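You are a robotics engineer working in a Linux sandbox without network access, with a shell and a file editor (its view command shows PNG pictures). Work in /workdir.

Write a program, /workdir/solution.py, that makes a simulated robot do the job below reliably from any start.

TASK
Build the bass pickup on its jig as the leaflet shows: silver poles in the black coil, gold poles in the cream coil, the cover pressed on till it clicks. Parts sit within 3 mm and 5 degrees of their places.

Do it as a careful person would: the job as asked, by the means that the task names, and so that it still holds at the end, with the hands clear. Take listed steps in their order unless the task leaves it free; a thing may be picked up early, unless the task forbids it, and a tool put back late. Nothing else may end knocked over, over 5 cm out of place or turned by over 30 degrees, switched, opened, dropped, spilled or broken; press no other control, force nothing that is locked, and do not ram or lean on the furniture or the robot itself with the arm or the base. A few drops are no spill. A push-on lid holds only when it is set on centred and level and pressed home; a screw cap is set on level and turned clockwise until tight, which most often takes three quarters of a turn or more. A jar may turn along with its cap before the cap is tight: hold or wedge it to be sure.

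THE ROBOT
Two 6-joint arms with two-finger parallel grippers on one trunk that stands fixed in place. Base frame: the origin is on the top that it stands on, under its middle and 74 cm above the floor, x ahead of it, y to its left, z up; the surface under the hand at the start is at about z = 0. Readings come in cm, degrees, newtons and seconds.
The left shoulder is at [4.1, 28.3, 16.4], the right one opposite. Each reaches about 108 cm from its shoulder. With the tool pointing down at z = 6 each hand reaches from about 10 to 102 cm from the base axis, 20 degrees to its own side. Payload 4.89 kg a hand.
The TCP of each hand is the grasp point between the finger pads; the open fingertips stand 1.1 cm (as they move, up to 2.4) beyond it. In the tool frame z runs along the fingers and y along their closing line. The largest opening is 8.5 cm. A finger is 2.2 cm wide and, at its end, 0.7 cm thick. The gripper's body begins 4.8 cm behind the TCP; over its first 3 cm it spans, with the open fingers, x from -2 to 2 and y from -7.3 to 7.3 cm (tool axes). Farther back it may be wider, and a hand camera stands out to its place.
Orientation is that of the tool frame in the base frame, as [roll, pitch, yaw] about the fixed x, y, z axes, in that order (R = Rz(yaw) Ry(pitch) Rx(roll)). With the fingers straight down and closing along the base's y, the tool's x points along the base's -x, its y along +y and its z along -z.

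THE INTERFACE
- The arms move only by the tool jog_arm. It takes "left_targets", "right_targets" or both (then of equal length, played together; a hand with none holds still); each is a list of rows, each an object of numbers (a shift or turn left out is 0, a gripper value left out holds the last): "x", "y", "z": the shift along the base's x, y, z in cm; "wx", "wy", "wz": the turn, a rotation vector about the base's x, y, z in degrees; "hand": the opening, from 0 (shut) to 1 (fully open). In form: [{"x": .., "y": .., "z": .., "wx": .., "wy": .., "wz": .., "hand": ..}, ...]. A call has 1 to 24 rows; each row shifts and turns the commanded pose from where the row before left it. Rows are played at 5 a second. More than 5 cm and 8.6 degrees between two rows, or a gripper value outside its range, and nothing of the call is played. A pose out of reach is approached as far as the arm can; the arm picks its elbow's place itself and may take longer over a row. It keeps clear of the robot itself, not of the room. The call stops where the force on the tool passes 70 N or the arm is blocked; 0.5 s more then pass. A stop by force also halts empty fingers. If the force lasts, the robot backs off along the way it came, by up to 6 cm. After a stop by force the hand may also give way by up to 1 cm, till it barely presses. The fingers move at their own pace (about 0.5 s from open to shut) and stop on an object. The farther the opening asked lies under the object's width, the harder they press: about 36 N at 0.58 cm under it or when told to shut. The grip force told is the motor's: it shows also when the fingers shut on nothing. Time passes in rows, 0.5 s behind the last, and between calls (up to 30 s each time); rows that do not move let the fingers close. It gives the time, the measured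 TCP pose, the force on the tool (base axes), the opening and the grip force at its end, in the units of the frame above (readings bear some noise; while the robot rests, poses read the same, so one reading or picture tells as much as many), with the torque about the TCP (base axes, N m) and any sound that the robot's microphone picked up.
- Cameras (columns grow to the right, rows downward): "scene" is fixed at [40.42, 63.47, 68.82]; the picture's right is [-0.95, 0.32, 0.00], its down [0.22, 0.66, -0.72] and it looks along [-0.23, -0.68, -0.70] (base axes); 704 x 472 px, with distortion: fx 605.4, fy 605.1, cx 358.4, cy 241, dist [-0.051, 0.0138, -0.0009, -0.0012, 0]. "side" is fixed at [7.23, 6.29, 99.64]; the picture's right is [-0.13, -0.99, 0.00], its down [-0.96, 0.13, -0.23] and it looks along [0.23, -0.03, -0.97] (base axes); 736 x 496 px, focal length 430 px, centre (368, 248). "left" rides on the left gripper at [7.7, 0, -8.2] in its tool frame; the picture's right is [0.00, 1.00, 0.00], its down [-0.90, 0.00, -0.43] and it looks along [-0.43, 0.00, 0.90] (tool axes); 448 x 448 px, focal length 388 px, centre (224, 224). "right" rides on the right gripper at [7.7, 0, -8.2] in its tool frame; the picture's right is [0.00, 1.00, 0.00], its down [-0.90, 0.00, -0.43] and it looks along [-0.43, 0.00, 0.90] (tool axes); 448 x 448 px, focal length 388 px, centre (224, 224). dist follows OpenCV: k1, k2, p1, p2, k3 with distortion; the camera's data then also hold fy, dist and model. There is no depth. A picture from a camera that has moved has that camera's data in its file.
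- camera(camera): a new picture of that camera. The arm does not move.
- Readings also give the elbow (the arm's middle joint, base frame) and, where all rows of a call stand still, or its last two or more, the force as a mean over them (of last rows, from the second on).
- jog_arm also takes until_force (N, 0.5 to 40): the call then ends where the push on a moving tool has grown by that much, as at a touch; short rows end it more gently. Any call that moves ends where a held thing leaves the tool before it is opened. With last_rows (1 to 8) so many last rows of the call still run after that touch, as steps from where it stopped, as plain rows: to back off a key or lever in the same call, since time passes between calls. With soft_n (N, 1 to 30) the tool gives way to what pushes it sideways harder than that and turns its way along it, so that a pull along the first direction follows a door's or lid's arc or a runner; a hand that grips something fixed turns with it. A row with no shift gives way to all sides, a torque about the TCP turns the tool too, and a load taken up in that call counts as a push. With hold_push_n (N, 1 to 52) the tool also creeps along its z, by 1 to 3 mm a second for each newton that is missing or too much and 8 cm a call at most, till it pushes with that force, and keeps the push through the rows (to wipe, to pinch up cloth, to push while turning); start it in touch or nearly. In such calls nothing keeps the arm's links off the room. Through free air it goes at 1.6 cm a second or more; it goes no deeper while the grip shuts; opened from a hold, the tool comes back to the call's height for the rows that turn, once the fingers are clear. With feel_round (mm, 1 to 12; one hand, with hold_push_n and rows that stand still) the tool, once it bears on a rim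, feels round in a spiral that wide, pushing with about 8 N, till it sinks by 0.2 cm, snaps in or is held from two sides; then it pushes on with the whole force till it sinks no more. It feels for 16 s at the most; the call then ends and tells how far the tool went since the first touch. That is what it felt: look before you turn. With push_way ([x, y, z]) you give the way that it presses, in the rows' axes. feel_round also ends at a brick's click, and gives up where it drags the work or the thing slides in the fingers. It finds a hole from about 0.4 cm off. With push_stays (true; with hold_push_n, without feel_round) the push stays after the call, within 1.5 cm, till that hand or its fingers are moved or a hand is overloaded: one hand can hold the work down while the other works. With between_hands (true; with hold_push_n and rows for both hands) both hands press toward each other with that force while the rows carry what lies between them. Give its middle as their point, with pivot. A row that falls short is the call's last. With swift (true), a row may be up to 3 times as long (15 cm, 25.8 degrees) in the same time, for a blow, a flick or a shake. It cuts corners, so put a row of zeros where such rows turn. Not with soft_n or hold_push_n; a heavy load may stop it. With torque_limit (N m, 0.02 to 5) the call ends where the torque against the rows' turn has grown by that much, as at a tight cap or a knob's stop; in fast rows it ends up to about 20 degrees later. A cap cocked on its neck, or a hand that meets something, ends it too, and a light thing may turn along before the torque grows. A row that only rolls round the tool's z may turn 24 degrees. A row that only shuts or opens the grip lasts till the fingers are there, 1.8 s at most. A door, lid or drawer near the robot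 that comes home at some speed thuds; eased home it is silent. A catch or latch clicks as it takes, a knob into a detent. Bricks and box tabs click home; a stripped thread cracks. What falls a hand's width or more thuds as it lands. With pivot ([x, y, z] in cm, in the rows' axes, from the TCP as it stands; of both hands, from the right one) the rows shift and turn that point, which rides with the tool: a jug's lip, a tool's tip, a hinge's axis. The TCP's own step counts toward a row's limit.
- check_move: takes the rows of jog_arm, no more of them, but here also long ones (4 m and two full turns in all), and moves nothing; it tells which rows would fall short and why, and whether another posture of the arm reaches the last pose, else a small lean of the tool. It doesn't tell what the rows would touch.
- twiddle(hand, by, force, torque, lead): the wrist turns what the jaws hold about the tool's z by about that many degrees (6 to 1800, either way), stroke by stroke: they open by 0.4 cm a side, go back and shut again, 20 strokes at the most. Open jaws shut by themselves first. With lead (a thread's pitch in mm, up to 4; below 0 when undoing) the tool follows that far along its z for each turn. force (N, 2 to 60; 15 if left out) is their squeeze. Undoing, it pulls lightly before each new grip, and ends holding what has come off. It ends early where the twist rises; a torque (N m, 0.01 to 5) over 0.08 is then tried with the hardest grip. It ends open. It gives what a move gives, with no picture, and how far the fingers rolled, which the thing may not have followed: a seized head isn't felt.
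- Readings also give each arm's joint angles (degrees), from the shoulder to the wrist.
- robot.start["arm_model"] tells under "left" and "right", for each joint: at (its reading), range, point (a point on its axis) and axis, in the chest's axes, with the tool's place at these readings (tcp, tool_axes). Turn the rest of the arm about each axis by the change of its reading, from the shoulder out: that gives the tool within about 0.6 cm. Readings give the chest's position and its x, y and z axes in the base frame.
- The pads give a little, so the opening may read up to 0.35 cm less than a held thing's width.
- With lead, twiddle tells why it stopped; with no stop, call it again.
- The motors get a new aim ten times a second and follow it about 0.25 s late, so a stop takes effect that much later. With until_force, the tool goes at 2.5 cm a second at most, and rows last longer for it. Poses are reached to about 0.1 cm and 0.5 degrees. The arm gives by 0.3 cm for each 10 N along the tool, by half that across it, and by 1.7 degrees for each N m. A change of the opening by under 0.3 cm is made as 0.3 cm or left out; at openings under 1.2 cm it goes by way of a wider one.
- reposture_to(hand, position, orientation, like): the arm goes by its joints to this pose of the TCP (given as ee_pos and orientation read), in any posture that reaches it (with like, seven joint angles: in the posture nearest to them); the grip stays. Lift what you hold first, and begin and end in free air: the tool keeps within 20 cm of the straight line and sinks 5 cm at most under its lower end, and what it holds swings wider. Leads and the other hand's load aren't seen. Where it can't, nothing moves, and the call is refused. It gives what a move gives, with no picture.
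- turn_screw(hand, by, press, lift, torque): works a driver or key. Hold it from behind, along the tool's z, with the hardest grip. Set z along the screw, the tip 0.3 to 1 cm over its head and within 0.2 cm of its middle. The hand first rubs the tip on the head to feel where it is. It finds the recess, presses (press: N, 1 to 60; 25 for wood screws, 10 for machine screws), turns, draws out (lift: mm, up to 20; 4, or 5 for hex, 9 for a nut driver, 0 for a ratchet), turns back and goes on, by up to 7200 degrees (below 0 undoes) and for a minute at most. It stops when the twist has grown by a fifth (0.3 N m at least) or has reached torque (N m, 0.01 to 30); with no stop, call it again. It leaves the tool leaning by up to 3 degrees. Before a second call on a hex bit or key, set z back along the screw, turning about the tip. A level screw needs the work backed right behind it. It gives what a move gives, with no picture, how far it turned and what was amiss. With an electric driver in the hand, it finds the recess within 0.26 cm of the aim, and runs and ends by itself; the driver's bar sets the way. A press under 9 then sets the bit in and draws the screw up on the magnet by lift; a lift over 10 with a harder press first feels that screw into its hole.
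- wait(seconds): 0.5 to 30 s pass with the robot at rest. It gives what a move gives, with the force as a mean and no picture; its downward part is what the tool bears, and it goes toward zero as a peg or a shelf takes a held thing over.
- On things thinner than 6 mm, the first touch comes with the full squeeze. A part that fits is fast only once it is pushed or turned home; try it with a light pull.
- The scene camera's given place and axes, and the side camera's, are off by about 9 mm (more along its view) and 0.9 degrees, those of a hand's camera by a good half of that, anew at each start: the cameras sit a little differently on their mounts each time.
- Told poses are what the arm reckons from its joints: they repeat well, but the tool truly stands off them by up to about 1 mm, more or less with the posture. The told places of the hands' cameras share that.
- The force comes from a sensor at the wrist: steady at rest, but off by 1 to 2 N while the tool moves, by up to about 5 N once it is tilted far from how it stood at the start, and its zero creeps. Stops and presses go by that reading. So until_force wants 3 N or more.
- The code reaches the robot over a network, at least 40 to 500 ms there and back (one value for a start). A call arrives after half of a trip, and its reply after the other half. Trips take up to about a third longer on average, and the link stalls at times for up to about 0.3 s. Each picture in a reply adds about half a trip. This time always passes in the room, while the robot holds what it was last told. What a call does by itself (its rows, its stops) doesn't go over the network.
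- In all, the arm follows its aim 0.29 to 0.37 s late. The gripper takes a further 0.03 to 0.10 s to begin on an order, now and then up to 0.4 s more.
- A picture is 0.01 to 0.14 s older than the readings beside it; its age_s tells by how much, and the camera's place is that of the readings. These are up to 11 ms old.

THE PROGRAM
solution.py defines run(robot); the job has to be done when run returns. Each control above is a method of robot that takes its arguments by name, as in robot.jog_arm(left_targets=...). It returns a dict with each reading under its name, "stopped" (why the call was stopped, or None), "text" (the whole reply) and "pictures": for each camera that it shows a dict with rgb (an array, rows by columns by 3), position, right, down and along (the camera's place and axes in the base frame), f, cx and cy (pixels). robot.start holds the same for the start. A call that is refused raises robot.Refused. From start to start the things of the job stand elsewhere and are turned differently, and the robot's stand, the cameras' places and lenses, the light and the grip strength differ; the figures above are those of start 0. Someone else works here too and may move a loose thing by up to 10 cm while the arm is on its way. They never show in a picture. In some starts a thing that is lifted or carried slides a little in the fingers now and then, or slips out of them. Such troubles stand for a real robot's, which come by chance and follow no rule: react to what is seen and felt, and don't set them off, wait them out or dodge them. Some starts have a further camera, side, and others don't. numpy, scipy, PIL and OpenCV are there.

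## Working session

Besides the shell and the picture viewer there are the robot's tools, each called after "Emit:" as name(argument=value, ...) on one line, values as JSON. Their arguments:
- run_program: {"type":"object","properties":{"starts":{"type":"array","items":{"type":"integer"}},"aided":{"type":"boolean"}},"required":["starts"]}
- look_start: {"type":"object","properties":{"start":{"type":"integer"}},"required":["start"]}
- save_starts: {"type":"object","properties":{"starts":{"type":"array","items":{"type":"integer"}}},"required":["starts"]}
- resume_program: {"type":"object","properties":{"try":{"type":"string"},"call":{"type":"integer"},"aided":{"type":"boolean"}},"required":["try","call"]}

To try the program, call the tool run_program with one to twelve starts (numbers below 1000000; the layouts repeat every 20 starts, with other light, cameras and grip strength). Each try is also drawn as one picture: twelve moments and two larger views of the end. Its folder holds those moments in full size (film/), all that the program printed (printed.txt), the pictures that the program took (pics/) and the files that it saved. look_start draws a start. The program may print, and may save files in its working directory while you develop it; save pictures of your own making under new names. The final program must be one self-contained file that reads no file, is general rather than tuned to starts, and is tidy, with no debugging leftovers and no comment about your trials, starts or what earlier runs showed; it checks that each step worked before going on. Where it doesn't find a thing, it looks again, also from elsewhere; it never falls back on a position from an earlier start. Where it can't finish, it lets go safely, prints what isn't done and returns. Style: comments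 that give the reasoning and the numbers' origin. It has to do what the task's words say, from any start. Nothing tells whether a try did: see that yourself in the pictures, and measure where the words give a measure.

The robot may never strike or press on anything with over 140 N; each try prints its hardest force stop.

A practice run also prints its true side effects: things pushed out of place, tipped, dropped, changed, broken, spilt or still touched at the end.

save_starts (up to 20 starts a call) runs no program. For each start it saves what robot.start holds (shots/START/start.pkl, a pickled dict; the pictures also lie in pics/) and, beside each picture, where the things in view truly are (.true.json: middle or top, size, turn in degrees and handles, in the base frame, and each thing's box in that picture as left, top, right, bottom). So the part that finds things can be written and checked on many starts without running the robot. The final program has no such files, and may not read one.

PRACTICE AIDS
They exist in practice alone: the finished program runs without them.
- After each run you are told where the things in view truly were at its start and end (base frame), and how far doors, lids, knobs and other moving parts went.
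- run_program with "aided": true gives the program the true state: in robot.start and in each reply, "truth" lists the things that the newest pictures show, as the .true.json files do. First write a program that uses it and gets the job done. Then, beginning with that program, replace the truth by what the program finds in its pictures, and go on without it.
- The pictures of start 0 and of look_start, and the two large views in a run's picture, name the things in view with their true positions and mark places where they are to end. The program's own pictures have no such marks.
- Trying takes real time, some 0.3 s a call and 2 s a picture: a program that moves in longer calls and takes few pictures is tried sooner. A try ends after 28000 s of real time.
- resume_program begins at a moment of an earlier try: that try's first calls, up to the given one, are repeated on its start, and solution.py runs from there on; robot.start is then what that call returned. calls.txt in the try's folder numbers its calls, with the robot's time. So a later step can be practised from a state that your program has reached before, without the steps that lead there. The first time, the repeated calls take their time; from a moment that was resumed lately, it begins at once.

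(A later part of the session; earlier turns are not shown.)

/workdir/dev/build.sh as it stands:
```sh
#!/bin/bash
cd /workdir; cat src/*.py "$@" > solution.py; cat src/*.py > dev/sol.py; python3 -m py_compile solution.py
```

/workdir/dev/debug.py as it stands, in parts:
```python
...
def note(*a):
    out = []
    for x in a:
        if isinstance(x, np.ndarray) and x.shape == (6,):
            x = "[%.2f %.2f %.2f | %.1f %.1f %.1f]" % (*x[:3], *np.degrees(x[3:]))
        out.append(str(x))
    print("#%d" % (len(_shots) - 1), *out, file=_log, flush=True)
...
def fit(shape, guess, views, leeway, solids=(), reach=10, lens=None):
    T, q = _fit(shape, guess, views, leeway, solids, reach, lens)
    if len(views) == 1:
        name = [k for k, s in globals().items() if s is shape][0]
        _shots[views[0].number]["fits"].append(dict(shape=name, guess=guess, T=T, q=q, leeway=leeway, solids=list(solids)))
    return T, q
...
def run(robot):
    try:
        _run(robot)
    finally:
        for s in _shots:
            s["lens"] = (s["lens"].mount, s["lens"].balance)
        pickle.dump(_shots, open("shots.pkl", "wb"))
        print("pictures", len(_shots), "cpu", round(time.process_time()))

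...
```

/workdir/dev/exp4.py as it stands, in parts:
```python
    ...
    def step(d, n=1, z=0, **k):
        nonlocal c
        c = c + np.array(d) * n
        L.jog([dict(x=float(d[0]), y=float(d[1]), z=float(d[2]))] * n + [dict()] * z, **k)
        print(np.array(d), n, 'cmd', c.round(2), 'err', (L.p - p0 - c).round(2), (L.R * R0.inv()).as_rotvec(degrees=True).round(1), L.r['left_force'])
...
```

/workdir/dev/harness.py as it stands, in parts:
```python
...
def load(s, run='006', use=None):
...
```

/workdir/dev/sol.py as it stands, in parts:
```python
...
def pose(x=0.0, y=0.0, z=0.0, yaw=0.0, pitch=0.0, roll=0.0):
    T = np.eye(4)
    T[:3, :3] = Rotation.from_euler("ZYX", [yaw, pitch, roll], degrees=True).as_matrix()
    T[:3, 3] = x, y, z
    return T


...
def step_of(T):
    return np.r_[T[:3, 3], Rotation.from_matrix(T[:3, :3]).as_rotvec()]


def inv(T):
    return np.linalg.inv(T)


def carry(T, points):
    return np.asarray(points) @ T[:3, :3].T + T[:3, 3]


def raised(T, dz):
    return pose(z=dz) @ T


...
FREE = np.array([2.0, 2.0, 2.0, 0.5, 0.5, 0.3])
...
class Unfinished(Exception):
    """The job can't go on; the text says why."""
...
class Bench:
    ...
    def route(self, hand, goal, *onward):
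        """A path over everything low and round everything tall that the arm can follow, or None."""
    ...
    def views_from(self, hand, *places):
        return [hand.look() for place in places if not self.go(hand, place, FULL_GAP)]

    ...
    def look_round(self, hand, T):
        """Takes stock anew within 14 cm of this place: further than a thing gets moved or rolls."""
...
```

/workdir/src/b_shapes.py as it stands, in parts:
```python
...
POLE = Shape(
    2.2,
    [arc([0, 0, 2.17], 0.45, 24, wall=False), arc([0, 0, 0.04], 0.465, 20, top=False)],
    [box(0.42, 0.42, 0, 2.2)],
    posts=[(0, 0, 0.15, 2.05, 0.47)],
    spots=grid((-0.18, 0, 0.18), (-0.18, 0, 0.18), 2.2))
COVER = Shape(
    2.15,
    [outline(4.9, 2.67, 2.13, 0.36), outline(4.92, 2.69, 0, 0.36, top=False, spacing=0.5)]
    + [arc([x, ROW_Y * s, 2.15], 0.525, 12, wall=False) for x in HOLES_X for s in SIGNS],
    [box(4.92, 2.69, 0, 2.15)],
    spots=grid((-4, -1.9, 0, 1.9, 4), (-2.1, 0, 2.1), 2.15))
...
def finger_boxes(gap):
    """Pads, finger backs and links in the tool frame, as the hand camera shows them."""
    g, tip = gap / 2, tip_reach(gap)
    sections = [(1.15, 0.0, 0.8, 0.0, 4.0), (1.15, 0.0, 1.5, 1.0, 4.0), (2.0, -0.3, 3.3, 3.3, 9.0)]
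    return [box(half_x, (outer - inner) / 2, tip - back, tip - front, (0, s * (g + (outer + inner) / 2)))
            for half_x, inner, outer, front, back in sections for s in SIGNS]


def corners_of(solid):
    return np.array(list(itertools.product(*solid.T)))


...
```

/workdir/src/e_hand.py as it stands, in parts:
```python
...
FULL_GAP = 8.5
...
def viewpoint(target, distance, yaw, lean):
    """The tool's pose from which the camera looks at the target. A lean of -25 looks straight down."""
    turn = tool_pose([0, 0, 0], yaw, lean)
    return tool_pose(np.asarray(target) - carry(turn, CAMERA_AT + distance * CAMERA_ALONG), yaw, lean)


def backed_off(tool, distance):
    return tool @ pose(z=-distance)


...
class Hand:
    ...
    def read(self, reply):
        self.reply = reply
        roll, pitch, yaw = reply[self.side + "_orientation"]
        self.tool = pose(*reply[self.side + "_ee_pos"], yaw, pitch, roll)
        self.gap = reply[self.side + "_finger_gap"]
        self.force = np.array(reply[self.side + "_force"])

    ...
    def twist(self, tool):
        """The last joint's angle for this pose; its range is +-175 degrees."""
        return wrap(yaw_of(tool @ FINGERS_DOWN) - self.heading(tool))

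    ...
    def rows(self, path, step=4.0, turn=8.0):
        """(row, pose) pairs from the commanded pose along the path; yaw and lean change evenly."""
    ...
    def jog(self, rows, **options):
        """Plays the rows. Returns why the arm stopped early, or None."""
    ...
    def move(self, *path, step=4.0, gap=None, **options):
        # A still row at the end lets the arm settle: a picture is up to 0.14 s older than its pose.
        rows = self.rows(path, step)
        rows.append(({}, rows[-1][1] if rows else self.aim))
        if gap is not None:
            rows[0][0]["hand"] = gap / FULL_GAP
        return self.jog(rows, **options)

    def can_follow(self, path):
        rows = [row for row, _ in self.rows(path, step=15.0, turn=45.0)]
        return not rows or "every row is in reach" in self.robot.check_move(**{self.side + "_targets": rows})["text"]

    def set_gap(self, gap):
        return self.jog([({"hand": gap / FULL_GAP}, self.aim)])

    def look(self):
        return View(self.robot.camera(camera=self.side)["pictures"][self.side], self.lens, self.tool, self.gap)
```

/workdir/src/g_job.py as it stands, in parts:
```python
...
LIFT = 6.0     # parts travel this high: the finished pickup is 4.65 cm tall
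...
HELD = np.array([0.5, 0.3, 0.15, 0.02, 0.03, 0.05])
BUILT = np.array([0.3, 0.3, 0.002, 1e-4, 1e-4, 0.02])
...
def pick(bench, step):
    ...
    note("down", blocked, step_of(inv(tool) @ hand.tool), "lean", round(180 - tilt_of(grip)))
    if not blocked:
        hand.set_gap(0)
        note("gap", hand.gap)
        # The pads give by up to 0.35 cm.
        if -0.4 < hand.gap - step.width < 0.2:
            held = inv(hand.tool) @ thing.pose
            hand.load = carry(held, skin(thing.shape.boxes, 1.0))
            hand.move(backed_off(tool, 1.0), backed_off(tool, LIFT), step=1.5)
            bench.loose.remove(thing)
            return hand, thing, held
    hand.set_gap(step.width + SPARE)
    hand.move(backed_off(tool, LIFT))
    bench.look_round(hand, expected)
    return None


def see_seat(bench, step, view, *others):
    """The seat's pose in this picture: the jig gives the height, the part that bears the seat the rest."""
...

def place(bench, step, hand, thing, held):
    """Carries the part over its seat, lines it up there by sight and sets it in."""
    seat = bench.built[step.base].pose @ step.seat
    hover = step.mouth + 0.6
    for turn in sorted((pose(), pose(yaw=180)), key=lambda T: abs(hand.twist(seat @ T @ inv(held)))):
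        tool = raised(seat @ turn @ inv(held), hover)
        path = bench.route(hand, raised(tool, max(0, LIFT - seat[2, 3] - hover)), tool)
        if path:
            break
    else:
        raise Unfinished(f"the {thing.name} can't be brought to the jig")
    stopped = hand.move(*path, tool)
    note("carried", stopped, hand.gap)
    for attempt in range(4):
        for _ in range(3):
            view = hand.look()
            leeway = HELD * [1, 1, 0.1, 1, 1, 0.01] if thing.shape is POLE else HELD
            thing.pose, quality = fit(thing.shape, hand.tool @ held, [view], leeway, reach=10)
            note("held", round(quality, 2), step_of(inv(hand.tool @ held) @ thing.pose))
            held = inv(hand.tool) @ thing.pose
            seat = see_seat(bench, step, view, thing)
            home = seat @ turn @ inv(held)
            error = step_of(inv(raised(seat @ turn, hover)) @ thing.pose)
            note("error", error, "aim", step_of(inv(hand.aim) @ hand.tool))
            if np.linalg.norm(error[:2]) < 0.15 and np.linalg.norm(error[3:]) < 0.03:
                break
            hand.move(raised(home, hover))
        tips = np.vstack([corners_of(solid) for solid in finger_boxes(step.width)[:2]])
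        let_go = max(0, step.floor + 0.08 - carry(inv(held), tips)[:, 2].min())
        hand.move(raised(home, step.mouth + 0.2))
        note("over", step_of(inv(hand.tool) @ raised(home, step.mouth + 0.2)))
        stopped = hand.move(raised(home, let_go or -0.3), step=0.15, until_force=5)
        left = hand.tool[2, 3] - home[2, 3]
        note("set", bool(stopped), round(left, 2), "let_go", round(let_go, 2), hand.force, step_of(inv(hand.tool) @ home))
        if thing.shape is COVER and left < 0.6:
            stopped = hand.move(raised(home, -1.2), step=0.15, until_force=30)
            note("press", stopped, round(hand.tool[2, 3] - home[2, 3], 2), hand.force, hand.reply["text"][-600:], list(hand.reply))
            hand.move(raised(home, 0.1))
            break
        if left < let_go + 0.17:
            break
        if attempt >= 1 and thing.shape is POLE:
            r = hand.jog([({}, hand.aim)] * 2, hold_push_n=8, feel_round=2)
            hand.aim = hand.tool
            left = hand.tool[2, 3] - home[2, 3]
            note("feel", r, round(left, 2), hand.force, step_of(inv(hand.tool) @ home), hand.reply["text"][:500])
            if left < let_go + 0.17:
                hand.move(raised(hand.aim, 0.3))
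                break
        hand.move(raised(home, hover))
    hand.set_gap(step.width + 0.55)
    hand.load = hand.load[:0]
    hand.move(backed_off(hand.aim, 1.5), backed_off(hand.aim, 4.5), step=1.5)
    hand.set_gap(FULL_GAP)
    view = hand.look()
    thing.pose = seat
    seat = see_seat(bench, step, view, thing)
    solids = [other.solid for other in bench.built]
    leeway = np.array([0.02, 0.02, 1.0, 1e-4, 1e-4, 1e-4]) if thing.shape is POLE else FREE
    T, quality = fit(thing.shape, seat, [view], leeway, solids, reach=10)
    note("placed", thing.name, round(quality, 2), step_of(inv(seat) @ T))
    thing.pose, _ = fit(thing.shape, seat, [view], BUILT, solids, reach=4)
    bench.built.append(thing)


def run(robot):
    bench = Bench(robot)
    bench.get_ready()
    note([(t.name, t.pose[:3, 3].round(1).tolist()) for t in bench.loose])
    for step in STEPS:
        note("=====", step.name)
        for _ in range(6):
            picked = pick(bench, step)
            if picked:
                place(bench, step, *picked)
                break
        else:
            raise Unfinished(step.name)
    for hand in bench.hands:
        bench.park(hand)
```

View /workdir/view/a.png

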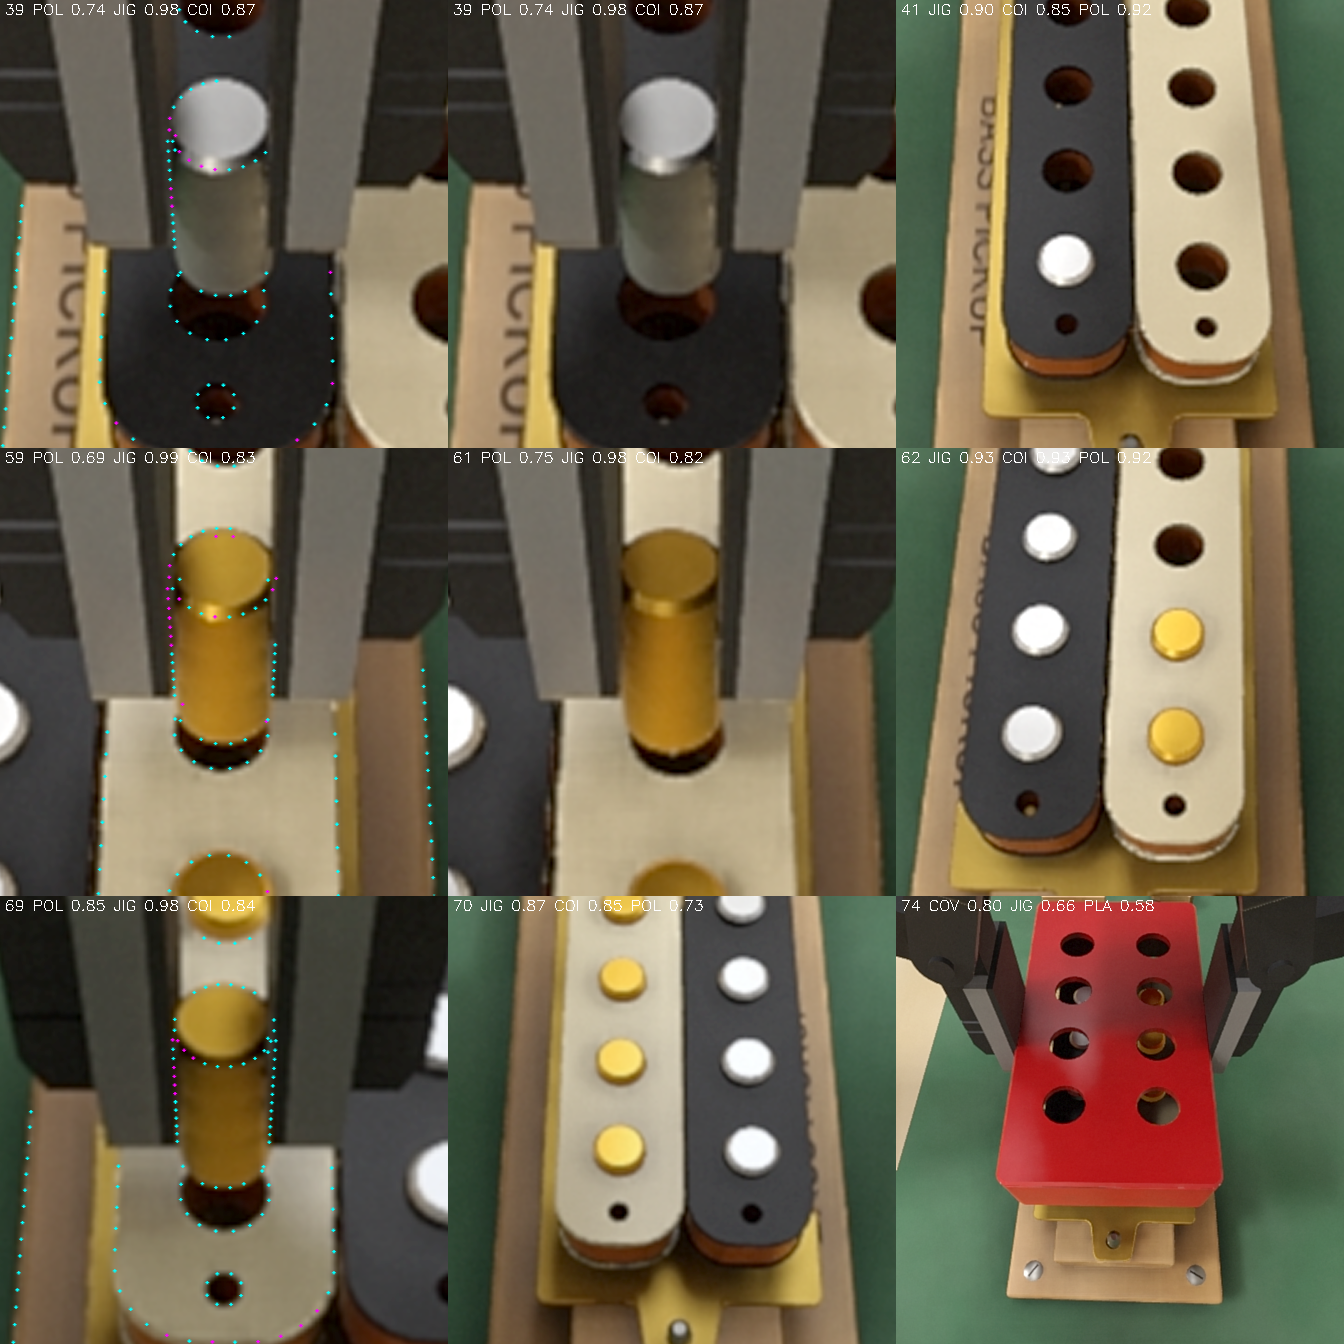

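```bash
cd /workdir; python3 - <<'E'
def sub(path, a, b):
    s=open(path).read()
    assert s.count(a)==1, (path, a, s.count(a))
    open(path,'w').write(s.replace(a,b))
sub('src/e_hand.py','''            rows[0][0]["hand"] = gap / FULL_GAP
        return self.jog(rows, **options)
''','''            rows[0][0]["hand"] = gap / FULL_GAP
        return self.jog(rows, **options)

    def lower(self, goal, force=5):
        """Goes down to the goal or to a touch. Returns whether it touched.

        A stop backs off by a varying amount, so it then leans on 2 mm further (6 N): that reads the true height.
        """
        touched = self.move(goal, step=0.15, until_force=force)
        if touched:
            self.move(raised(self.aim, -0.2))
        return touched

    def feel(self):
        """Searches 3 mm round for the opening under what the hand holds, and pushes it in."""
        ended = self.jog([({}, self.aim)] * 2, hold_push_n=8, feel_round=3)
        if not ended:
            # The search ran out and left its push on. Off the work, the tool shows where it is commanded to.
            self.aim = self.tool
            self.move(raised(self.aim, 0.5))
            self.aim = self.tool
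        return ended
''')
s=open('src/g_job.py').read()
a=s.index('def place('); b=s.index('def run(')
s=s[:a]+'''def place(bench, step, hand, thing, held):
    """Carries the part over its seat, lines it up there by sight and sets it in."""
    seat = bench.built[step.base].pose @ step.seat
    hover = step.mouth + 0.7
    for turn in sorted((pose(), pose(yaw=180)), key=lambda T: abs(hand.twist(seat @ T @ inv(held)))):
        tool = raised(seat @ turn @ inv(held), hover)
        path = bench.route(hand, raised(tool, max(0, LIFT - seat[2, 3] - hover)), tool)
        if path:
            break
    else:
        raise Unfinished(f"the {thing.name} can't be brought to the jig")
    stopped = hand.move(*path, tool)
    note("carried", stopped, hand.gap)
    if stopped or hand.gap < step.width - 0.4:
        lost(bench, hand, thing)
    gripped = held
    for attempt in range(4):
        for _ in range(3):
            view = hand.look()
            leeway = np.array([0.5, 0.3, 0.015, 0.002, 0.002, 0.0005]) if thing.shape is POLE else HELD
            thing.pose, quality = fit(thing.shape, hand.tool @ gripped, [view], leeway, reach=10)
            note("held", round(quality, 2), step_of(inv(hand.tool @ gripped) @ thing.pose))
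            held = inv(hand.tool) @ thing.pose
            seat = see_seat(bench, step, view, thing)
            home = seat @ turn @ inv(held)
            error = step_of(inv(raised(seat @ turn, hover)) @ thing.pose)
            note("error", error, "aim", step_of(inv(hand.aim) @ hand.tool))
            if np.linalg.norm(error[:2]) < 0.25 and np.linalg.norm(error[3:]) < 0.03:
                break
            hand.move(raised(home, hover))
        tips = np.vstack([corners_of(solid) for solid in finger_boxes(step.width)[:2]])
        let_go = max(0, step.floor - carry(inv(held), tips)[:, 2].min())
        hand.move(raised(home, step.mouth + 0.25))
        stopped = hand.lower(raised(home, let_go - 0.4))
        left = hand.tool[2, 3] - home[2, 3]
        note("set", bool(stopped), round(left - let_go, 2), "let_go", round(let_go, 2), hand.force, step_of(inv(seat @ turn) @ hand.tool @ held))
        if left > let_go + 0.17 and hand.force[2] < 3:
            stopped = hand.lower(raised(home, let_go - 0.4))
            left = hand.tool[2, 3] - home[2, 3]
            note("set2", bool(stopped), round(left - let_go, 2), "let_go", round(let_go, 2), hand.force, step_of(inv(seat @ turn) @ hand.tool @ held))
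        if thing.shape is COVER and left < 0.6:
            stopped = hand.move(raised(home, -1.2), step=0.15, until_force=30)
            heard = hand.reply.get("heard")
            hand.move(raised(hand.aim, -0.2))
            note("press", bool(stopped), round(hand.tool[2, 3] - home[2, 3], 2), hand.force, heard)
            hand.move(raised(hand.aim, 0.25))
            break
        if left > let_go + 0.17:
            r = hand.feel()
            note("felt", r, round(hand.tool[2, 3] - home[2, 3] - let_go, 2), hand.force, hand.reply["text"].split("chest axes")[1][50:400])
            hand.lower(raised(hand.aim, home[2, 3] + let_go - 0.4 - hand.aim[2, 3]))
            left = hand.tool[2, 3] - home[2, 3]
            note("feel", round(left - let_go, 2), hand.force, step_of(inv(seat @ turn) @ hand.tool @ held))
        if left < let_go + 0.17 or thing.shape is POLE and left < 1.2:
            hand.move(raised(hand.aim, 0.25))
            break
        hand.move(raised(hand.aim, hover - left), raised(home, hover))
    hand.set_gap(step.width + 0.55)
    hand.load = hand.load[:0]
    hand.move(backed_off(hand.aim, 1.5), backed_off(hand.aim, 4.5), step=1.5)
    hand.set_gap(FULL_GAP)
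    view = hand.look()
    thing.pose = seat
    seat = see_seat(bench, step, view, thing)
    solids = [other.solid for other in bench.built]
    leeway = np.array([0.02, 0.02, 1.0, 1e-4, 1e-4, 1e-4]) if thing.shape is POLE else FREE
    T, quality = fit(thing.shape, seat, [view], leeway, solids, reach=10)
    note("placed", thing.name, round(quality, 2), step_of(inv(seat) @ T))
    if thing.shape is not POLE:
        views = [view] + bench.views_from(hand, viewpoint(seat[:3, 3], 19, 0, 0))
        T, quality = fit(thing.shape, seat, views, leeway, solids, reach=10)
        note("placed2", thing.name, round(quality, 2), step_of(inv(seat) @ T))
    thing.pose, _ = fit(thing.shape, seat, [view], BUILT, solids, reach=4)
    bench.built.append(thing)


def lost(bench, hand, thing):
    note("LOST", thing.name, hand.tool[:3, 3], hand.reply["text"].split("chest axes")[1][50:500])
    at = hand.tool
    hand.look()
    hand.load = hand.load[:0]
    hand.move(raised(hand.aim, 4), gap=FULL_GAP)
    bench.look_round(hand, at)
    raise Unfinished("lost " + thing.name)


'''+s[b:]
s=s.replace('''            hand.move(backed_off(tool, 1.0), backed_off(tool, LIFT), step=1.5)
''','''            if hand.move(backed_off(tool, 1.0), backed_off(tool, LIFT), step=1.5):
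                lost(bench, hand, thing)
''')
open('src/g_job.py','w').write(s)
E
sed -i 's/^        _run(robot)$/        _run(robot)\n    except Unfinished as e:\n        print("UNFINISHED", e)/' dev/debug.py
bash dev/build.sh dev/debug.py
```

```text
(no output)
```

Emit:
run_program(starts=[0,1,2,3,4,6,7,8], aided=true)

```text
start 0: the program ran to its end; ended at 651 s after 419 calls; force stops 0; side effects: none; picture: runs/011_start0/film.png
truly, at the start (base frame, cm): base plate middle [33.7, 19.0, 1.8], turned 66.0 degrees; bar magnet middle [36.1, 21.3, 1.3], turned -70.0 degrees; black coil middle [8.7, 14.9, 0.7], turned 49.0 degrees; silver pole piece middle [16.4, 2.9, 1.1], turned -62.0 degrees; silver pole piece middle [19.6, 7.0, 1.1], turned -111.0 degrees; silver pole piece middle [15.5, -21.6, 1.1], turned -122.0 degrees; silver pole piece middle [37.3, -2.2, 1.1], turned 87.0 degrees; cream coil middle [37.0, -15.4, 0.7], turned -36.0 degrees; gold pole piece middle [40.8, -24.0, 1.1], turned -154.0 degrees; gold pole piece middle [34.6, 7.8, 1.1], turned -22.0 degrees; gold pole piece middle [43.1, 9.5, 1.1], turned 159.0 degrees; gold pole piece middle [31.6, -7.2, 1.1], turned -95.0 degrees; bass cover middle [7.5, -21.3, 1.1], turned 154.0 degrees; leaflet middle [56.2, 2.3, 13.3], turned -93.0 degrees; magnet rest middle [36.0, 21.2, 0.5], turned -70.0 degrees; knurled nut middle [30.3, 41.5, 1.8], turned -90.0 degrees
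truly, at the end (base frame, cm): base plate middle [24.8, 3.0, 3.2], turned -90.0 degrees; black coil middle [23.6, 3.0, 3.9], turned 90.0 degrees; silver pole piece middle [23.6, 0.2, 3.7], turned -94.0 degrees; silver pole piece middle [23.6, 2.1, 3.7], turned 162.0 degrees; silver pole piece middle [23.6, 5.9, 3.7], turned 146.0 degrees; silver pole piece middle [23.6, 4.0, 3.7], turned 145.0 degrees; cream coil middle [26.0, 3.0, 3.9], turned 90.0 degrees; gold pole piece middle [26.0, 4.0, 3.7], turned -69.0 degrees; gold pole piece middle [26.0, 0.2, 3.7], turned -79.0 degrees; gold pole piece middle [26.0, 2.1, 3.7], turned 101.0 degrees; gold pole piece middle [26.0, 5.9, 3.7], turned -42.0 degrees; bass cover middle [24.8, 3.0, 3.7], turned 91.0 degrees; control knob middle [42.8, 50.3, 1.0], turned -90.0 degrees; control knob middle [42.8, 55.9, 1.0], turned -90.0 degrees; pickup cover middle [34.3, 50.3, 0.9], turned -86.0 degrees; knurled nut middle [30.3, 41.5, 1.8], turned -90.0 degrees
pictures 83 cpu 28

start 1: the program ran to its end; ended at 529 s after 369 calls; force stops 0; side effects: none; picture: runs/011_start1/film.png
truly, at the start (base frame, cm): base plate middle [20.4, 25.6, 0.8], turned -88.0 degrees; bar magnet middle [19.6, 15.2, 1.3], turned -126.0 degrees; black coil middle [44.7, 22.0, 0.7], turned -110.0 degrees; silver pole piece middle [19.7, 9.1, 1.1], turned -145.0 degrees; silver pole piece middle [29.9, 10.6, 1.1], turned 167.0 degrees; silver pole piece middle [21.7, -5.9, 1.1], turned 32.0 degrees; silver pole piece middle [37.1, -1.0, 1.1], turned -46.0 degrees; cream coil middle [43.9, -9.7, 0.7], turned -146.0 degrees; gold pole piece middle [36.1, -8.4, 1.1], turned 45.0 degrees; gold pole piece middle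 [20.7, -25.2, 1.1], turned -122.0 degrees; gold pole piece middle [42.1, -3.1, 1.1], turned -5.0 degrees; gold pole piece middle [39.3, 9.3, 1.1], turned -104.0 degrees; bass cover middle [13.2, -7.2, 1.1], turned -33.0 degrees; leaflet middle [61.1, 0.5, 13.3], turned -90.0 degrees; switch tip middle [39.3, 36.5, 1.6], turned -90.0 degrees; knurled nut middle [35.3, 36.5, 1.8], turned -90.0 degrees
truly, at the end (base frame, cm): base plate middle [29.8, -2.0, 3.2], turned -90.0 degrees; bar magnet middle [29.8, -2.0, 2.9], turned -90.0 degrees; black coil middle [28.6, -2.0, 3.9], turned 90.0 degrees; silver pole piece middle [28.6, 0.9, 3.7], turned 167.0 degrees; silver pole piece middle [28.6, -2.9, 3.7], turned 106.0 degrees; silver pole piece middle [28.6, -4.8, 3.7], turned 77.0 degrees; silver pole piece middle [28.6, -1.0, 3.7], turned 14.0 degrees; cream coil middle [31.0, -2.0, 3.9], turned -90.0 degrees; gold pole piece middle [31.0, -1.0, 3.7], turned 88.0 degrees; gold pole piece middle [31.0, -4.8, 3.7], turned 25.0 degrees; gold pole piece middle [31.0, -2.9, 3.7], turned 51.0 degrees; gold pole piece middle [31.0, 0.9, 3.7], turned -163.0 degrees; bass cover middle [29.8, -2.0, 3.7], turned 90.0 degrees; control knob middle [47.8, 45.3, 1.0], turned -90.0 degrees; switch tip middle [39.3, 36.5, 1.6], turned -90.0 degrees; knurled nut middle [35.3, 36.5, 1.8], turned -90.0 degrees
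pictures 69 cpu 19

start 2: the program ran to its end; ended at 509 s after 366 calls; force stops 0; side effects: none; picture: runs/011_start2/film.png
truly, at the start (base frame, cm): base plate middle [9.9, 14.6, 0.8], turned 35.0 degrees; bar magnet middle [27.1, 21.0, 1.3], turned -93.0 degrees; black coil middle [31.5, -1.6, 0.7], turned 88.0 degrees; silver pole piece middle [36.1, -9.5, 1.1], turned 130.0 degrees; silver pole piece middle [35.2, -12.5, 1.1], turned -156.0 degrees; silver pole piece middle [32.5, -17.3, 1.1], turned 120.0 degrees; silver pole piece middle [32.3, -21.4, 1.1], turned 67.0 degrees; cream coil middle [12.1, 6.6, 0.7], turned 110.0 degrees; gold pole piece middle [31.5, 8.9, 1.1], turned -49.0 degrees; gold pole piece middle [44.5, 10.6, 1.1], turned -79.0 degrees; gold pole piece middle [30.6, -12.9, 1.1], turned -9.0 degrees; gold pole piece middle [15.1, -3.1, 1.1], turned -9.0 degrees; bass cover middle [38.1, 9.5, 1.1], turned 84.0 degrees; leaflet middle [58.1, 5.5, 13.3], turned -90.0 degrees; pole rack middle [23.3, -14.5, 0.7], turned -90.0 degrees; knurled nut middle [30.3, 41.5, 1.8], turned -90.0 degrees
truly, at the end (base frame, cm): base plate middle [24.8, 3.0, 3.2], turned -90.0 degrees; bar magnet middle [24.8, 3.0, 2.9], turned -90.0 degrees; black coil middle [23.5, 3.0, 3.9], turned 90.0 degrees; silver pole piece middle [23.6, 5.8, 3.7], turned -165.0 degrees; silver pole piece middle [23.6, 3.9, 3.7], turned -109.0 degrees; silver pole piece middle [23.5, 2.0, 3.7], turned -163.0 degrees; silver pole piece middle [23.5, 0.1, 3.7], turned 138.0 degrees; cream coil middle [25.9, 3.0, 3.9], turned 90.0 degrees; gold pole piece middle [25.9, 2.1, 3.7], turned -109.0 degrees; gold pole piece middle [25.9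, 3.9, 3.7], turned -139.0 degrees; gold pole piece middle [25.9, 0.2, 3.7], turned 48.0 degrees; gold pole piece middle [25.9, 5.8, 3.7], turned 18.0 degrees; bass cover middle [24.8, 3.0, 3.7], turned 90.0 degrees; control knob middle [42.8, 50.3, 1.0], turned -90.0 degrees; control knob middle [42.8, 55.9, 1.0], turned -90.0 degrees; pickup cover middle [34.3, 50.3, 0.9], turned -86.0 degrees
pictures 67 cpu 20

start 3: the program ran to its end; ended at 145 s after 85 calls; force stops 0; side effects: none; picture: runs/011_start3/film.png
truly, at the start (base frame, cm): base plate middle [38.1, 15.3, 2.0], turned -12.0 degrees; bar magnet middle [35.9, 11.8, 1.3], turned -89.0 degrees; black coil middle [40.2, -1.1, 0.7], turned -106.0 degrees; silver pole piece middle [14.4, 6.1, 1.1], turned -41.0 degrees; silver pole piece middle [44.3, -29.2, 1.1], turned 67.0 degrees; silver pole piece middle [20.1, -9.7, 1.1], turned -137.0 degrees; silver pole piece middle [37.1, -23.6, 1.1], turned 137.0 degrees; cream coil middle [38.3, -12.8, 0.7], turned 84.0 degrees; gold pole piece middle [43.9, -9.7, 1.1], turned -34.0 degrees; gold pole piece middle [15.5, -5.9, 1.1], turned 89.0 degrees; gold pole piece middle [23.8, -9.8, 1.1], turned 45.0 degrees; gold pole piece middle [7.2, -9.8, 1.1], turned 131.0 degrees; bass cover middle [13.4, -19.8, 1.1], turned 103.0 degrees; leaflet middle [61.1, -4.8, 13.3], turned -91.0 degrees; magnet rest middle [35.9, 11.8, 0.5], turned -89.0 degrees; pole rack middle [28.3, -19.5, 0.7], turned -90.0 degrees
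truly, at the end (base frame, cm): base plate middle [29.8, -2.0, 3.2], turned -90.0 degrees; bar magnet middle [35.9, 11.8, 1.3], turned -89.0 degrees; black coil middle [40.2, -1.1, 0.7], turned -106.0 degrees; silver pole piece middle [14.4, 6.1, 1.1], turned -41.0 degrees; silver pole piece middle [44.3, -29.2, 1.1], turned 67.0 degrees; silver pole piece middle [20.1, -9.7, 1.1], turned -137.0 degrees; silver pole piece middle [37.1, -23.6, 1.1], turned 137.0 degrees; cream coil middle [38.3, -12.8, 0.7], turned 84.0 degrees; gold pole piece middle [43.9, -9.7, 1.1], turned -34.0 degrees; gold pole piece middle [15.5, -5.9, 1.1], turned 89.0 degrees; gold pole piece middle [23.8, -9.8, 1.1], turned 45.0 degrees; gold pole piece middle [7.2, -9.8, 1.1], turned 131.0 degrees; bass cover middle [13.4, -19.8, 1.1], turned 103.0 degrees; magnet rest middle [35.9, 11.8, 0.5], turned -89.0 degrees; plate rest middle [26.8, 14.5, 0.7], turned -90.0 degrees; pole rack middle [28.3, -19.5, 0.7], turned -90.0 degrees
UNFINISHED lost plate
pictures 24 cpu 16

start 4: the program ran to its end; ended at 491 s after 370 calls; force stops 0; side effects: none; picture: runs/011_start4/film.png
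truly, at the start (base frame, cm): base plate middle [21.6, 12.4, 2.2], turned -95.0 degrees; bar magnet middle [24.3, 18.7, 1.3], turned -55.0 degrees; black coil middle [36.7, 13.9, 0.7], turned -96.0 degrees; silver pole piece middle [14.0, -3.1, 1.1], turned -94.0 degrees; silver pole piece middle [34.7, -31.6, 1.1], turned 91.0 degrees; silver pole piece middle [38.4, -21.8, 1.1], turned 95.0 degrees; silver pole piece middle [11.4, -12.2, 1.1], turned 146.0 degrees; cream coil middle [17.3, 6.5, 0.7], turned -145.0 degrees; gold pole piece middle [35.8, -25.5, 1.1], turned 65.0 degrees; gold pole piece middle [16.8, 0.8, 1.1], turned -158.0 degrees; gold pole piece middle [16.0, -33.3, 1.1], turned 61.0 degrees; gold pole piece middle [15.2, -10.8, 1.1], turned 16.0 degrees; bass cover middle [40.9, -12.9, 1.1], turned -98.0 degrees; leaflet middle [60.7, -1.7, 13.3], turned -87.0 degrees; switch tip middle [39.3, 36.5, 1.6], turned -90.0 degrees; knurled nut middle [35.3, 36.5, 1.8], turned -90.0 degrees
truly, at the end (base frame, cm): base plate middle [29.8, -2.0, 3.2], turned -90.0 degrees; bar magnet middle [29.8, -2.0, 2.9], turned -91.0 degrees; black coil middle [28.6, -2.0, 3.9], turned -90.0 degrees; silver pole piece middle [28.6, -1.0, 3.7], turned -70.0 degrees; silver pole piece middle [28.6, 0.8, 3.7], turned -178.0 degrees; silver pole piece middle [28.6, -4.9, 3.7], turned 167.0 degrees; silver pole piece middle [28.6, -3.0, 3.7], turned 168.0 degrees; cream coil middle [31.0, -2.0, 3.9], turned -90.0 degrees; gold pole piece middle [31.0, -4.8, 3.7], turned 158.0 degrees; gold pole piece middle [31.0, -1.0, 3.7], turned 163.0 degrees; gold pole piece middle [31.0, -2.9, 3.7], turned 145.0 degrees; gold pole piece middle [31.0, 0.8, 3.7], turned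 61.0 degrees; bass cover middle [29.8, -2.0, 3.7], turned -90.0 degrees; switch tip middle [39.3, 36.5, 1.6], turned -90.0 degrees; knurled nut middle [35.3, 36.5, 1.8], turned -90.0 degrees; knurled nut middle [31.3, 36.5, 1.8], turned -90.0 degrees
pictures 67 cpu 20

start 6: the program ran to its end; ended at 490 s after 368 calls; force stops 0; side effects: none; picture: runs/011_start6/film.png
truly, at the start (base frame, cm): base plate middle [37.2, 20.9, 2.0], turned -56.0 degrees; bar magnet middle [41.9, 21.4, 1.3], turned -69.0 degrees; black coil middle [20.5, 18.9, 0.7], turned 21.0 degrees; silver pole piece middle [15.7, 7.5, 1.1], turned 111.0 degrees; silver pole piece middle [23.8, -25.0, 1.1], turned 34.0 degrees; silver pole piece middle [12.2, -1.2, 1.1], turned -65.0 degrees; silver pole piece middle [42.1, -0.9, 1.1], turned -178.0 degrees; cream coil middle [34.2, 7.5, 0.7], turned -57.0 degrees; gold pole piece middle [15.3, -12.9, 1.1], turned 5.0 degrees; gold pole piece middle [9.5, -7.3, 1.1], turned -67.0 degrees; gold pole piece middle [30.5, -23.1, 1.1], turned 98.0 degrees; gold pole piece middle [31.6, -19.2, 1.1], turned 82.0 degrees; bass cover middle [38.5, -10.5, 1.1], turned -100.0 degrees; leaflet middle [57.8, 10.6, 13.3], turned -91.0 degrees; magnet rest middle [41.9, 21.4, 0.5], turned -69.0 degrees; plate rest middle [34.4, 18.6, 0.7], turned -69.0 degrees
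truly, at the end (base frame, cm): base plate middle [24.8, 8.0, 3.2], turned -90.0 degrees; bar magnet middle [24.8, 8.0, 2.9], turned -91.0 degrees; black coil middle [23.6, 8.0, 3.9], turned -90.0 degrees; silver pole piece middle [23.6, 5.2, 3.7], turned 69.0 degrees; silver pole piece middle [23.6, 7.1, 3.7], turned 109.0 degrees; silver pole piece middle [23.6, 9.0, 3.7], turned -105.0 degrees; cream coil middle [26.0, 8.0, 3.9], turned -90.0 degrees; gold pole piece middle [26.0, 10.9, 3.7], turned 49.0 degrees; gold pole piece middle [26.0, 9.0, 3.7], turned -178.0 degrees; bass cover middle [24.8, 8.0, 3.7], turned -90.0 degrees; peg board middle [28.3, 46.5, 1.0], turned -90.0 degrees; magnet rest middle [41.9, 21.4, 0.5], turned -69.0 degrees; thumb nut middle [20.6, -69.0, 15.8], turned -90.0 degrees; leaflet middle [57.7, -75.0, 13.3], turned -90.0 degrees; leaflet middle [57.8, 10.6, 13.3], turned -91.0 degrees; bare pickup middle [22.8, 55.3, 0.9], turned -95.0 degrees
pictures 71 cpu 21

start 7: the program ran to its end; ended at 212 s after 130 calls; force stops 0; side effects: none; picture: runs/011_start7/film.png
truly, at the start (base frame, cm): base plate middle [10.2, 7.2, 0.8], turned -91.0 degrees; bar magnet middle [24.6, 26.7, 1.3], turned -74.0 degrees; black coil middle [35.7, 23.3, 0.7], turned 87.0 degrees; silver pole piece middle [18.2, -26.2, 1.1], turned 30.0 degrees; silver pole piece middle [8.8, -8.2, 1.1], turned 12.0 degrees; silver pole piece middle [3.6, -16.5, 1.1], turned -166.0 degrees; silver pole piece middle [24.6, 18.2, 1.1], turned -35.0 degrees; cream coil middle [32.5, 7.0, 0.7], turned -114.0 degrees; gold pole piece middle [28.9, 17.2, 1.1], turned -158.0 degrees; gold pole piece middle [33.3, 14.5, 1.1], turned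 -33.0 degrees; gold pole piece middle [8.2, 15.9, 1.1], turned 150.0 degrees; gold pole piece middle [23.5, -23.1, 1.1], turned -13.0 degrees; bass cover middle [31.3, -10.3, 1.1], turned 70.0 degrees; leaflet middle [52.5, 11.0, 13.3], turned -89.0 degrees; pole rack middle [18.3, -9.5, 0.7], turned -90.0 degrees
truly, at the end (base frame, cm): base plate middle [19.8, 8.0, 3.2], turned -90.0 degrees; bar magnet middle [19.9, 7.9, 2.9], turned -90.0 degrees; black coil middle [34.4, 23.3, 1.2], turned 83.0 degrees; silver pole piece middle [18.2, -26.2, 1.1], turned 30.0 degrees; silver pole piece middle [8.8, -8.2, 1.1], turned 12.0 degrees; silver pole piece middle [24.6, 18.2, 1.1], turned -35.0 degrees; cream coil middle [32.5, 7.0, 0.7], turned -114.0 degrees; gold pole piece middle [28.9, 17.2, 1.1], turned -158.0 degrees; gold pole piece middle [33.3, 14.5, 1.1], turned -33.0 degrees; gold pole piece middle [8.2, 15.9, 1.1], turned 150.0 degrees; gold pole piece middle [23.5, -23.1, 1.1], turned -13.0 degrees; bass cover middle [31.3, -10.3, 1.1], turned 70.0 degrees; magnet rest middle [24.6, 26.7, 0.5], turned -74.0 degrees; leaflet middle [52.5, 11.0, 13.3], turned -89.0 degrees; switch tip middle [29.3, 46.5, 1.6], turned -90.0 degrees; knurled nut middle [25.3, 46.5, 1.8], turned -90.0 degrees
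UNFINISHED lost black coil
pictures 32 cpu 16

start 8: the program ran to its end; ended at 580 s after 345 calls; force stops 0; side effects: none; picture: runs/011_start8/film.png
truly, at the start (base frame, cm): base plate middle [43.4, 24.1, 0.8], turned -96.0 degrees; bar magnet middle [39.8, 15.6, 1.3], turned -126.0 degrees; black coil middle [13.3, 0.8, 0.7], turned 127.0 degrees; silver pole piece middle [38.8, 2.6, 1.1], turned 23.0 degrees; silver pole piece middle [35.8, 6.9, 1.1], turned 176.0 degrees; silver pole piece middle [14.8, -9.8, 1.1], turned -148.0 degrees; cream coil middle [37.1, -6.8, 0.7], turned -67.0 degrees; gold pole piece middle [38.9, -14.1, 1.1], turned -157.0 degrees; gold pole piece middle [47.7, -5.1, 1.1], turned 60.0 degrees; gold pole piece middle [20.4, -4.3, 1.1], turned -111.0 degrees; gold pole piece middle [21.2, 5.9, 1.1], turned 71.0 degrees; bass cover middle [25.8, -33.4, 1.1], turned 168.0 degrees; leaflet middle [61.7, -4.7, 13.3], turned -89.0 degrees; magnet rest middle [39.8, 15.6, 0.5], turned -126.0 degrees; plate rest middle [33.3, 20.2, 0.7], turned -126.0 degrees; switch tip middle [39.3, 36.5, 1.6], turned -90.0 degrees
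truly, at the end (base frame, cm): base plate middle [29.8, -2.0, 3.2], turned -90.0 degrees; bar magnet middle [29.8, -2.0, 2.9], turned 90.0 degrees; black coil middle [28.5, -1.9, 3.9], turned 90.0 degrees; silver pole piece middle [28.6, -2.9, 3.7], turned -44.0 degrees; silver pole piece middle [28.5, 1.0, 3.7], turned 20.0 degrees; silver pole piece middle [28.6, -4.8, 3.7], turned 114.0 degrees; silver pole piece middle [28.5, -0.9, 3.7], turned -104.0 degrees; cream coil middle [30.9, -1.9, 3.9], turned -90.0 degrees; gold pole piece middle [30.9, -2.9, 3.7], turned -80.0 degrees; gold pole piece middle [30.9, -1.0, 3.7], turned 120.0 degrees; gold pole piece middle [30.9, 0.9, 3.7], turned -68.0 degrees; gold pole piece middle [30.9, -4.8, 3.7], turned 20.0 degrees; bass cover middle [29.8, -2.0, 3.7], turned -90.0 degrees; control knob middle [47.8, 45.3, 1.0], turned -90.0 degrees; control knob middle [47.8, 50.9, 1.0], turned -90.0 degrees; pickup cover middle [39.3, 45.3, 0.9], turned -86.0 degrees
pictures 64 cpu 19
```

```bash
cd /workdir; for s in 3 7; do echo "--- $s"; tail -n +2 runs/011_start$s/notes.txt | cut -c1-500 | tail -14; done; for s in 0 1 2 4 6 8; do echo "--- $s"; awk '/=====/{n=$3" "$4} / set | set2 | feel | press /{print substr(n,1,7), $0}' runs/011_start$s/notes.txt | cut -c1-140 | grep -v pole | grep -v "^silver" | grep -v "^gold"; done
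```

```text
--- 3
#19 ===== plate
#20 close left plate plate 0.99 [37.99 15.25  1.21] [-0.02 0.01 -0.01 | 0.3 0.2 0.0]
#20 down None [-0.03 0.04 -0.02 | -0.1 -0.1 -0.0] lean 0
#20 gap 4.48
#20 carried stopped in row 15 (left hand): the held thing left the tool; the commanded pose is now the measured one 0.0
#20 LOST plate [29.81 -1.96  6.48] 0]]
stopped in row 15 (left hand): the held thing left the tool; the commanded pose is now the measured one
--- 7
#25 set True 0.22 let_go 0 [-0.4  1.2  5. ] [0.04 0.03 0.22 | 0.3 0.3 -0.2]
#25 felt stopped in row 2 (left hand): it sank and bears again, or is held from two sides; the commanded pose is now the measured one 0.04 [-1.4 -0.3  1.8] 0.0, 1.0]]
stopped in row 2 (left hand): it sank and bears again, or is held from two sides; the commanded pose is now the measured one
#25 feel 0.03 [-1.6  1.1  6.9] [0.01 0.09 0.03 | -0.6 -0.4 0.7]
#26 jig 0.94 [0.02 0.00 0.01 | 0.0 0.0 0.0]
#26 base 0.95 [-0.00 -0.06 0.00 | 0.0 0.0 0.2]
#26 placed magnet 0.94 [-0.13 -0.02 -0.26 | -0.5 4.7 0.3]
#27 placed2 magnet 0.98 [-0.06 -0.06 0.06 | -4.3 -0.4 0.4]
#27 ===== black coil
#28 close left black coil black coil 0.96 [35.66 23.32 -0.05] [0.01 -0.02 -0.08 | -0.0 -0.0 -0.0]
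#28 down None [0.00 -0.01 0.03 | -0.2 -0.1 -0.1] lean 0
#28 gap 2.28
#28 LOST black coil [35.59 23.33  8.56] 0]]
stopped in row 6 (left hand): the held thing left the tool; the commanded pose is now the measured one
--- 0
plate  #21 set True 0.12 let_go 0 [-1.3  1.5  5.5] [0.01 0.05 0.12 | 0.3 -0.1 -0.0]
magnet  #35 set True 0.13 let_go 0 [-1.1  0.9  4.7] [-0.05 -0.04 0.13 | -0.3 -0.0 0.0]
black c #39 set True 0.12 let_go 0 [-0.8  1.4  4.7] [0.07 -0.04 0.12 | 0.1 -0.1 0.1]
cream c #50 set True -0.01 let_go 0.33 [-0.1 -1.   6.8] [-0.04 -0.03 0.32 | 0.2 0.3 -0.4]
cover  #80 set True 0.29 let_go 0 [-1.6  0.4  5.2] [0.03 0.00 0.29 | -0.1 0.3 0.3]
cover  #80 press False -0.31 [-4.8  1.5 30.3] snap
--- 1
plate  #21 set True 0.13 let_go 0 [ 0.1 -0.6  4.9] [0.01 0.02 0.13 | -0.1 0.2 0.2]
magnet  #25 set True -0.01 let_go 0 [-1.   1.2  4.4] [-0.01 0.01 -0.01 | -0.1 -0.2 -0.1]
black c #29 set True 0.1 let_go 0 [-0.8  1.4  5.3] [-0.02 0.04 0.10 | -0.0 -0.2 -0.0]
cream c #33 set True 0.11 let_go 0.34 [-2.9 -1.8  5.6] [0.02 0.05 0.46 | 0.3 -0.0 0.0]
cover  #66 set True 0.2 let_go 0 [ 0.1 -0.7  5.2] [0.02 -0.03 0.20 | 0.2 0.0 -0.2]
cover  #66 press True 0.09 [-0.5 -1.6  6.2] snap
--- 2
plate  #21 set True 0.14 let_go 0 [-0.8  1.6  6.5] [0.01 0.02 0.14 | -0.3 -0.0 -0.1]
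magnet  #25 set True 0.07 let_go 0 [-1.   0.6  5.3] [0.05 0.04 0.07 | 0.1 -0.3 -0.1]
black c #29 set True 0.13 let_go 0 [-0.1 -1.1  5.5] [-0.01 0.00 0.13 | 0.2 -0.2 -0.2]
cream c #36 set True 0.78 let_go 0.34 [ 0.1 -0.1 -0.7] [0.01 -0.05 1.11 | 0.0 0.1 0.0]
cream c #36 set2 True 0.03 let_go 0.34 [0.5 0.1 5.2] [-0.01 0.01 0.36 | -0.1 0.2 0.0]
cover  #64 set True 0.32 let_go 0 [-0.3  0.5  5.7] [-0.04 -0.00 0.32 | -0.0 -0.2 -0.3]
cover  #64 press False -0.31 [-5.9  5.3 32. ] snap
--- 4
plate  #21 set True 0.12 let_go 0 [-0.4  1.4  4.7] [0.03 0.01 0.12 | 0.1 -0.1 0.1]
magnet  #25 set True 0.13 let_go 0 [-0.7  0.1  4.5] [-0.06 -0.01 0.13 | 0.0 0.0 -0.0]
black c #29 set True 0.07 let_go 0 [-1.1  0.9  4.9] [0.08 0.02 0.07 | -0.3 -0.1 -0.0]
cream c #33 set True 1.05 let_go 0.29 [0.3 0.2 4.1] [-0.00 0.03 1.34 | 0.3 0.1 0.0]
cream c #33 feel 0.14 [-0.1  0.3  4.6] [-0.00 0.04 0.43 | 0.3 0.8 0.1]
cover  #64 set True 0.27 let_go 0 [-0.9  1.4  5.1] [0.07 -0.01 0.27 | 0.1 0.0 0.3]
cover  #64 press False -0.26 [-5.3  0.6 29.5] snap
--- 6
plate  #21 set True 0.6 let_go 0 [ 0.   0.5 -0.8] [-0.04 -0.01 0.59 | -0.1 0.1 0.1]
plate  #21 set2 True 0.07 let_go 0 [-1.1  1.2  6. ] [-0.02 -0.01 0.07 | -0.1 -0.1 0.1]
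magnet  #25 set True 0.09 let_go 0 [-0.6  0.7  6.3] [-0.03 0.00 0.09 | -0.1 0.2 0.3]
black c #29 set True 0.08 let_go 0 [-0.9  2.   5.8] [0.03 0.03 0.06 | -0.0 -0.4 -0.2]
cream c #36 set True 0.1 let_go 0.3 [-0.6  1.1  5.9] [0.02 -0.02 0.40 | -0.1 0.3 0.1]
cover  #68 set True 0.28 let_go 0 [ 0.2 -0.6  5.3] [0.01 -0.04 0.28 | 0.1 0.0 0.1]
cover  #68 press False -0.09 [-1.9 -6.2 32.1] snap
--- 8
plate  #21 set True 0.15 let_go 0 [-1.5  1.8  4.7] [0.00 0.00 0.15 | 0.2 -0.2 -0.2]
magnet  #25 set True 0.14 let_go 0 [-1.   2.2  5.3] [-0.02 -0.01 0.14 | -0.3 0.2 0.3]
black c #29 set True 0.14 let_go 0 [-1.4  1.6  5.9] [0.01 -0.02 0.14 | -0.0 -0.1 -0.2]
cream c #33 set True 0.07 let_go 0.35 [-0.2 -0.5  4.6] [0.02 0.02 0.42 | 0.2 0.1 0.4]
cover  #61 set True 0.35 let_go 0 [-0.3 -3.2  5.8] [0.08 0.04 0.35 | 0.0 -0.2 0.0]
cover  #61 press False -0.29 [-5.  -6.5 31.4] snap
```

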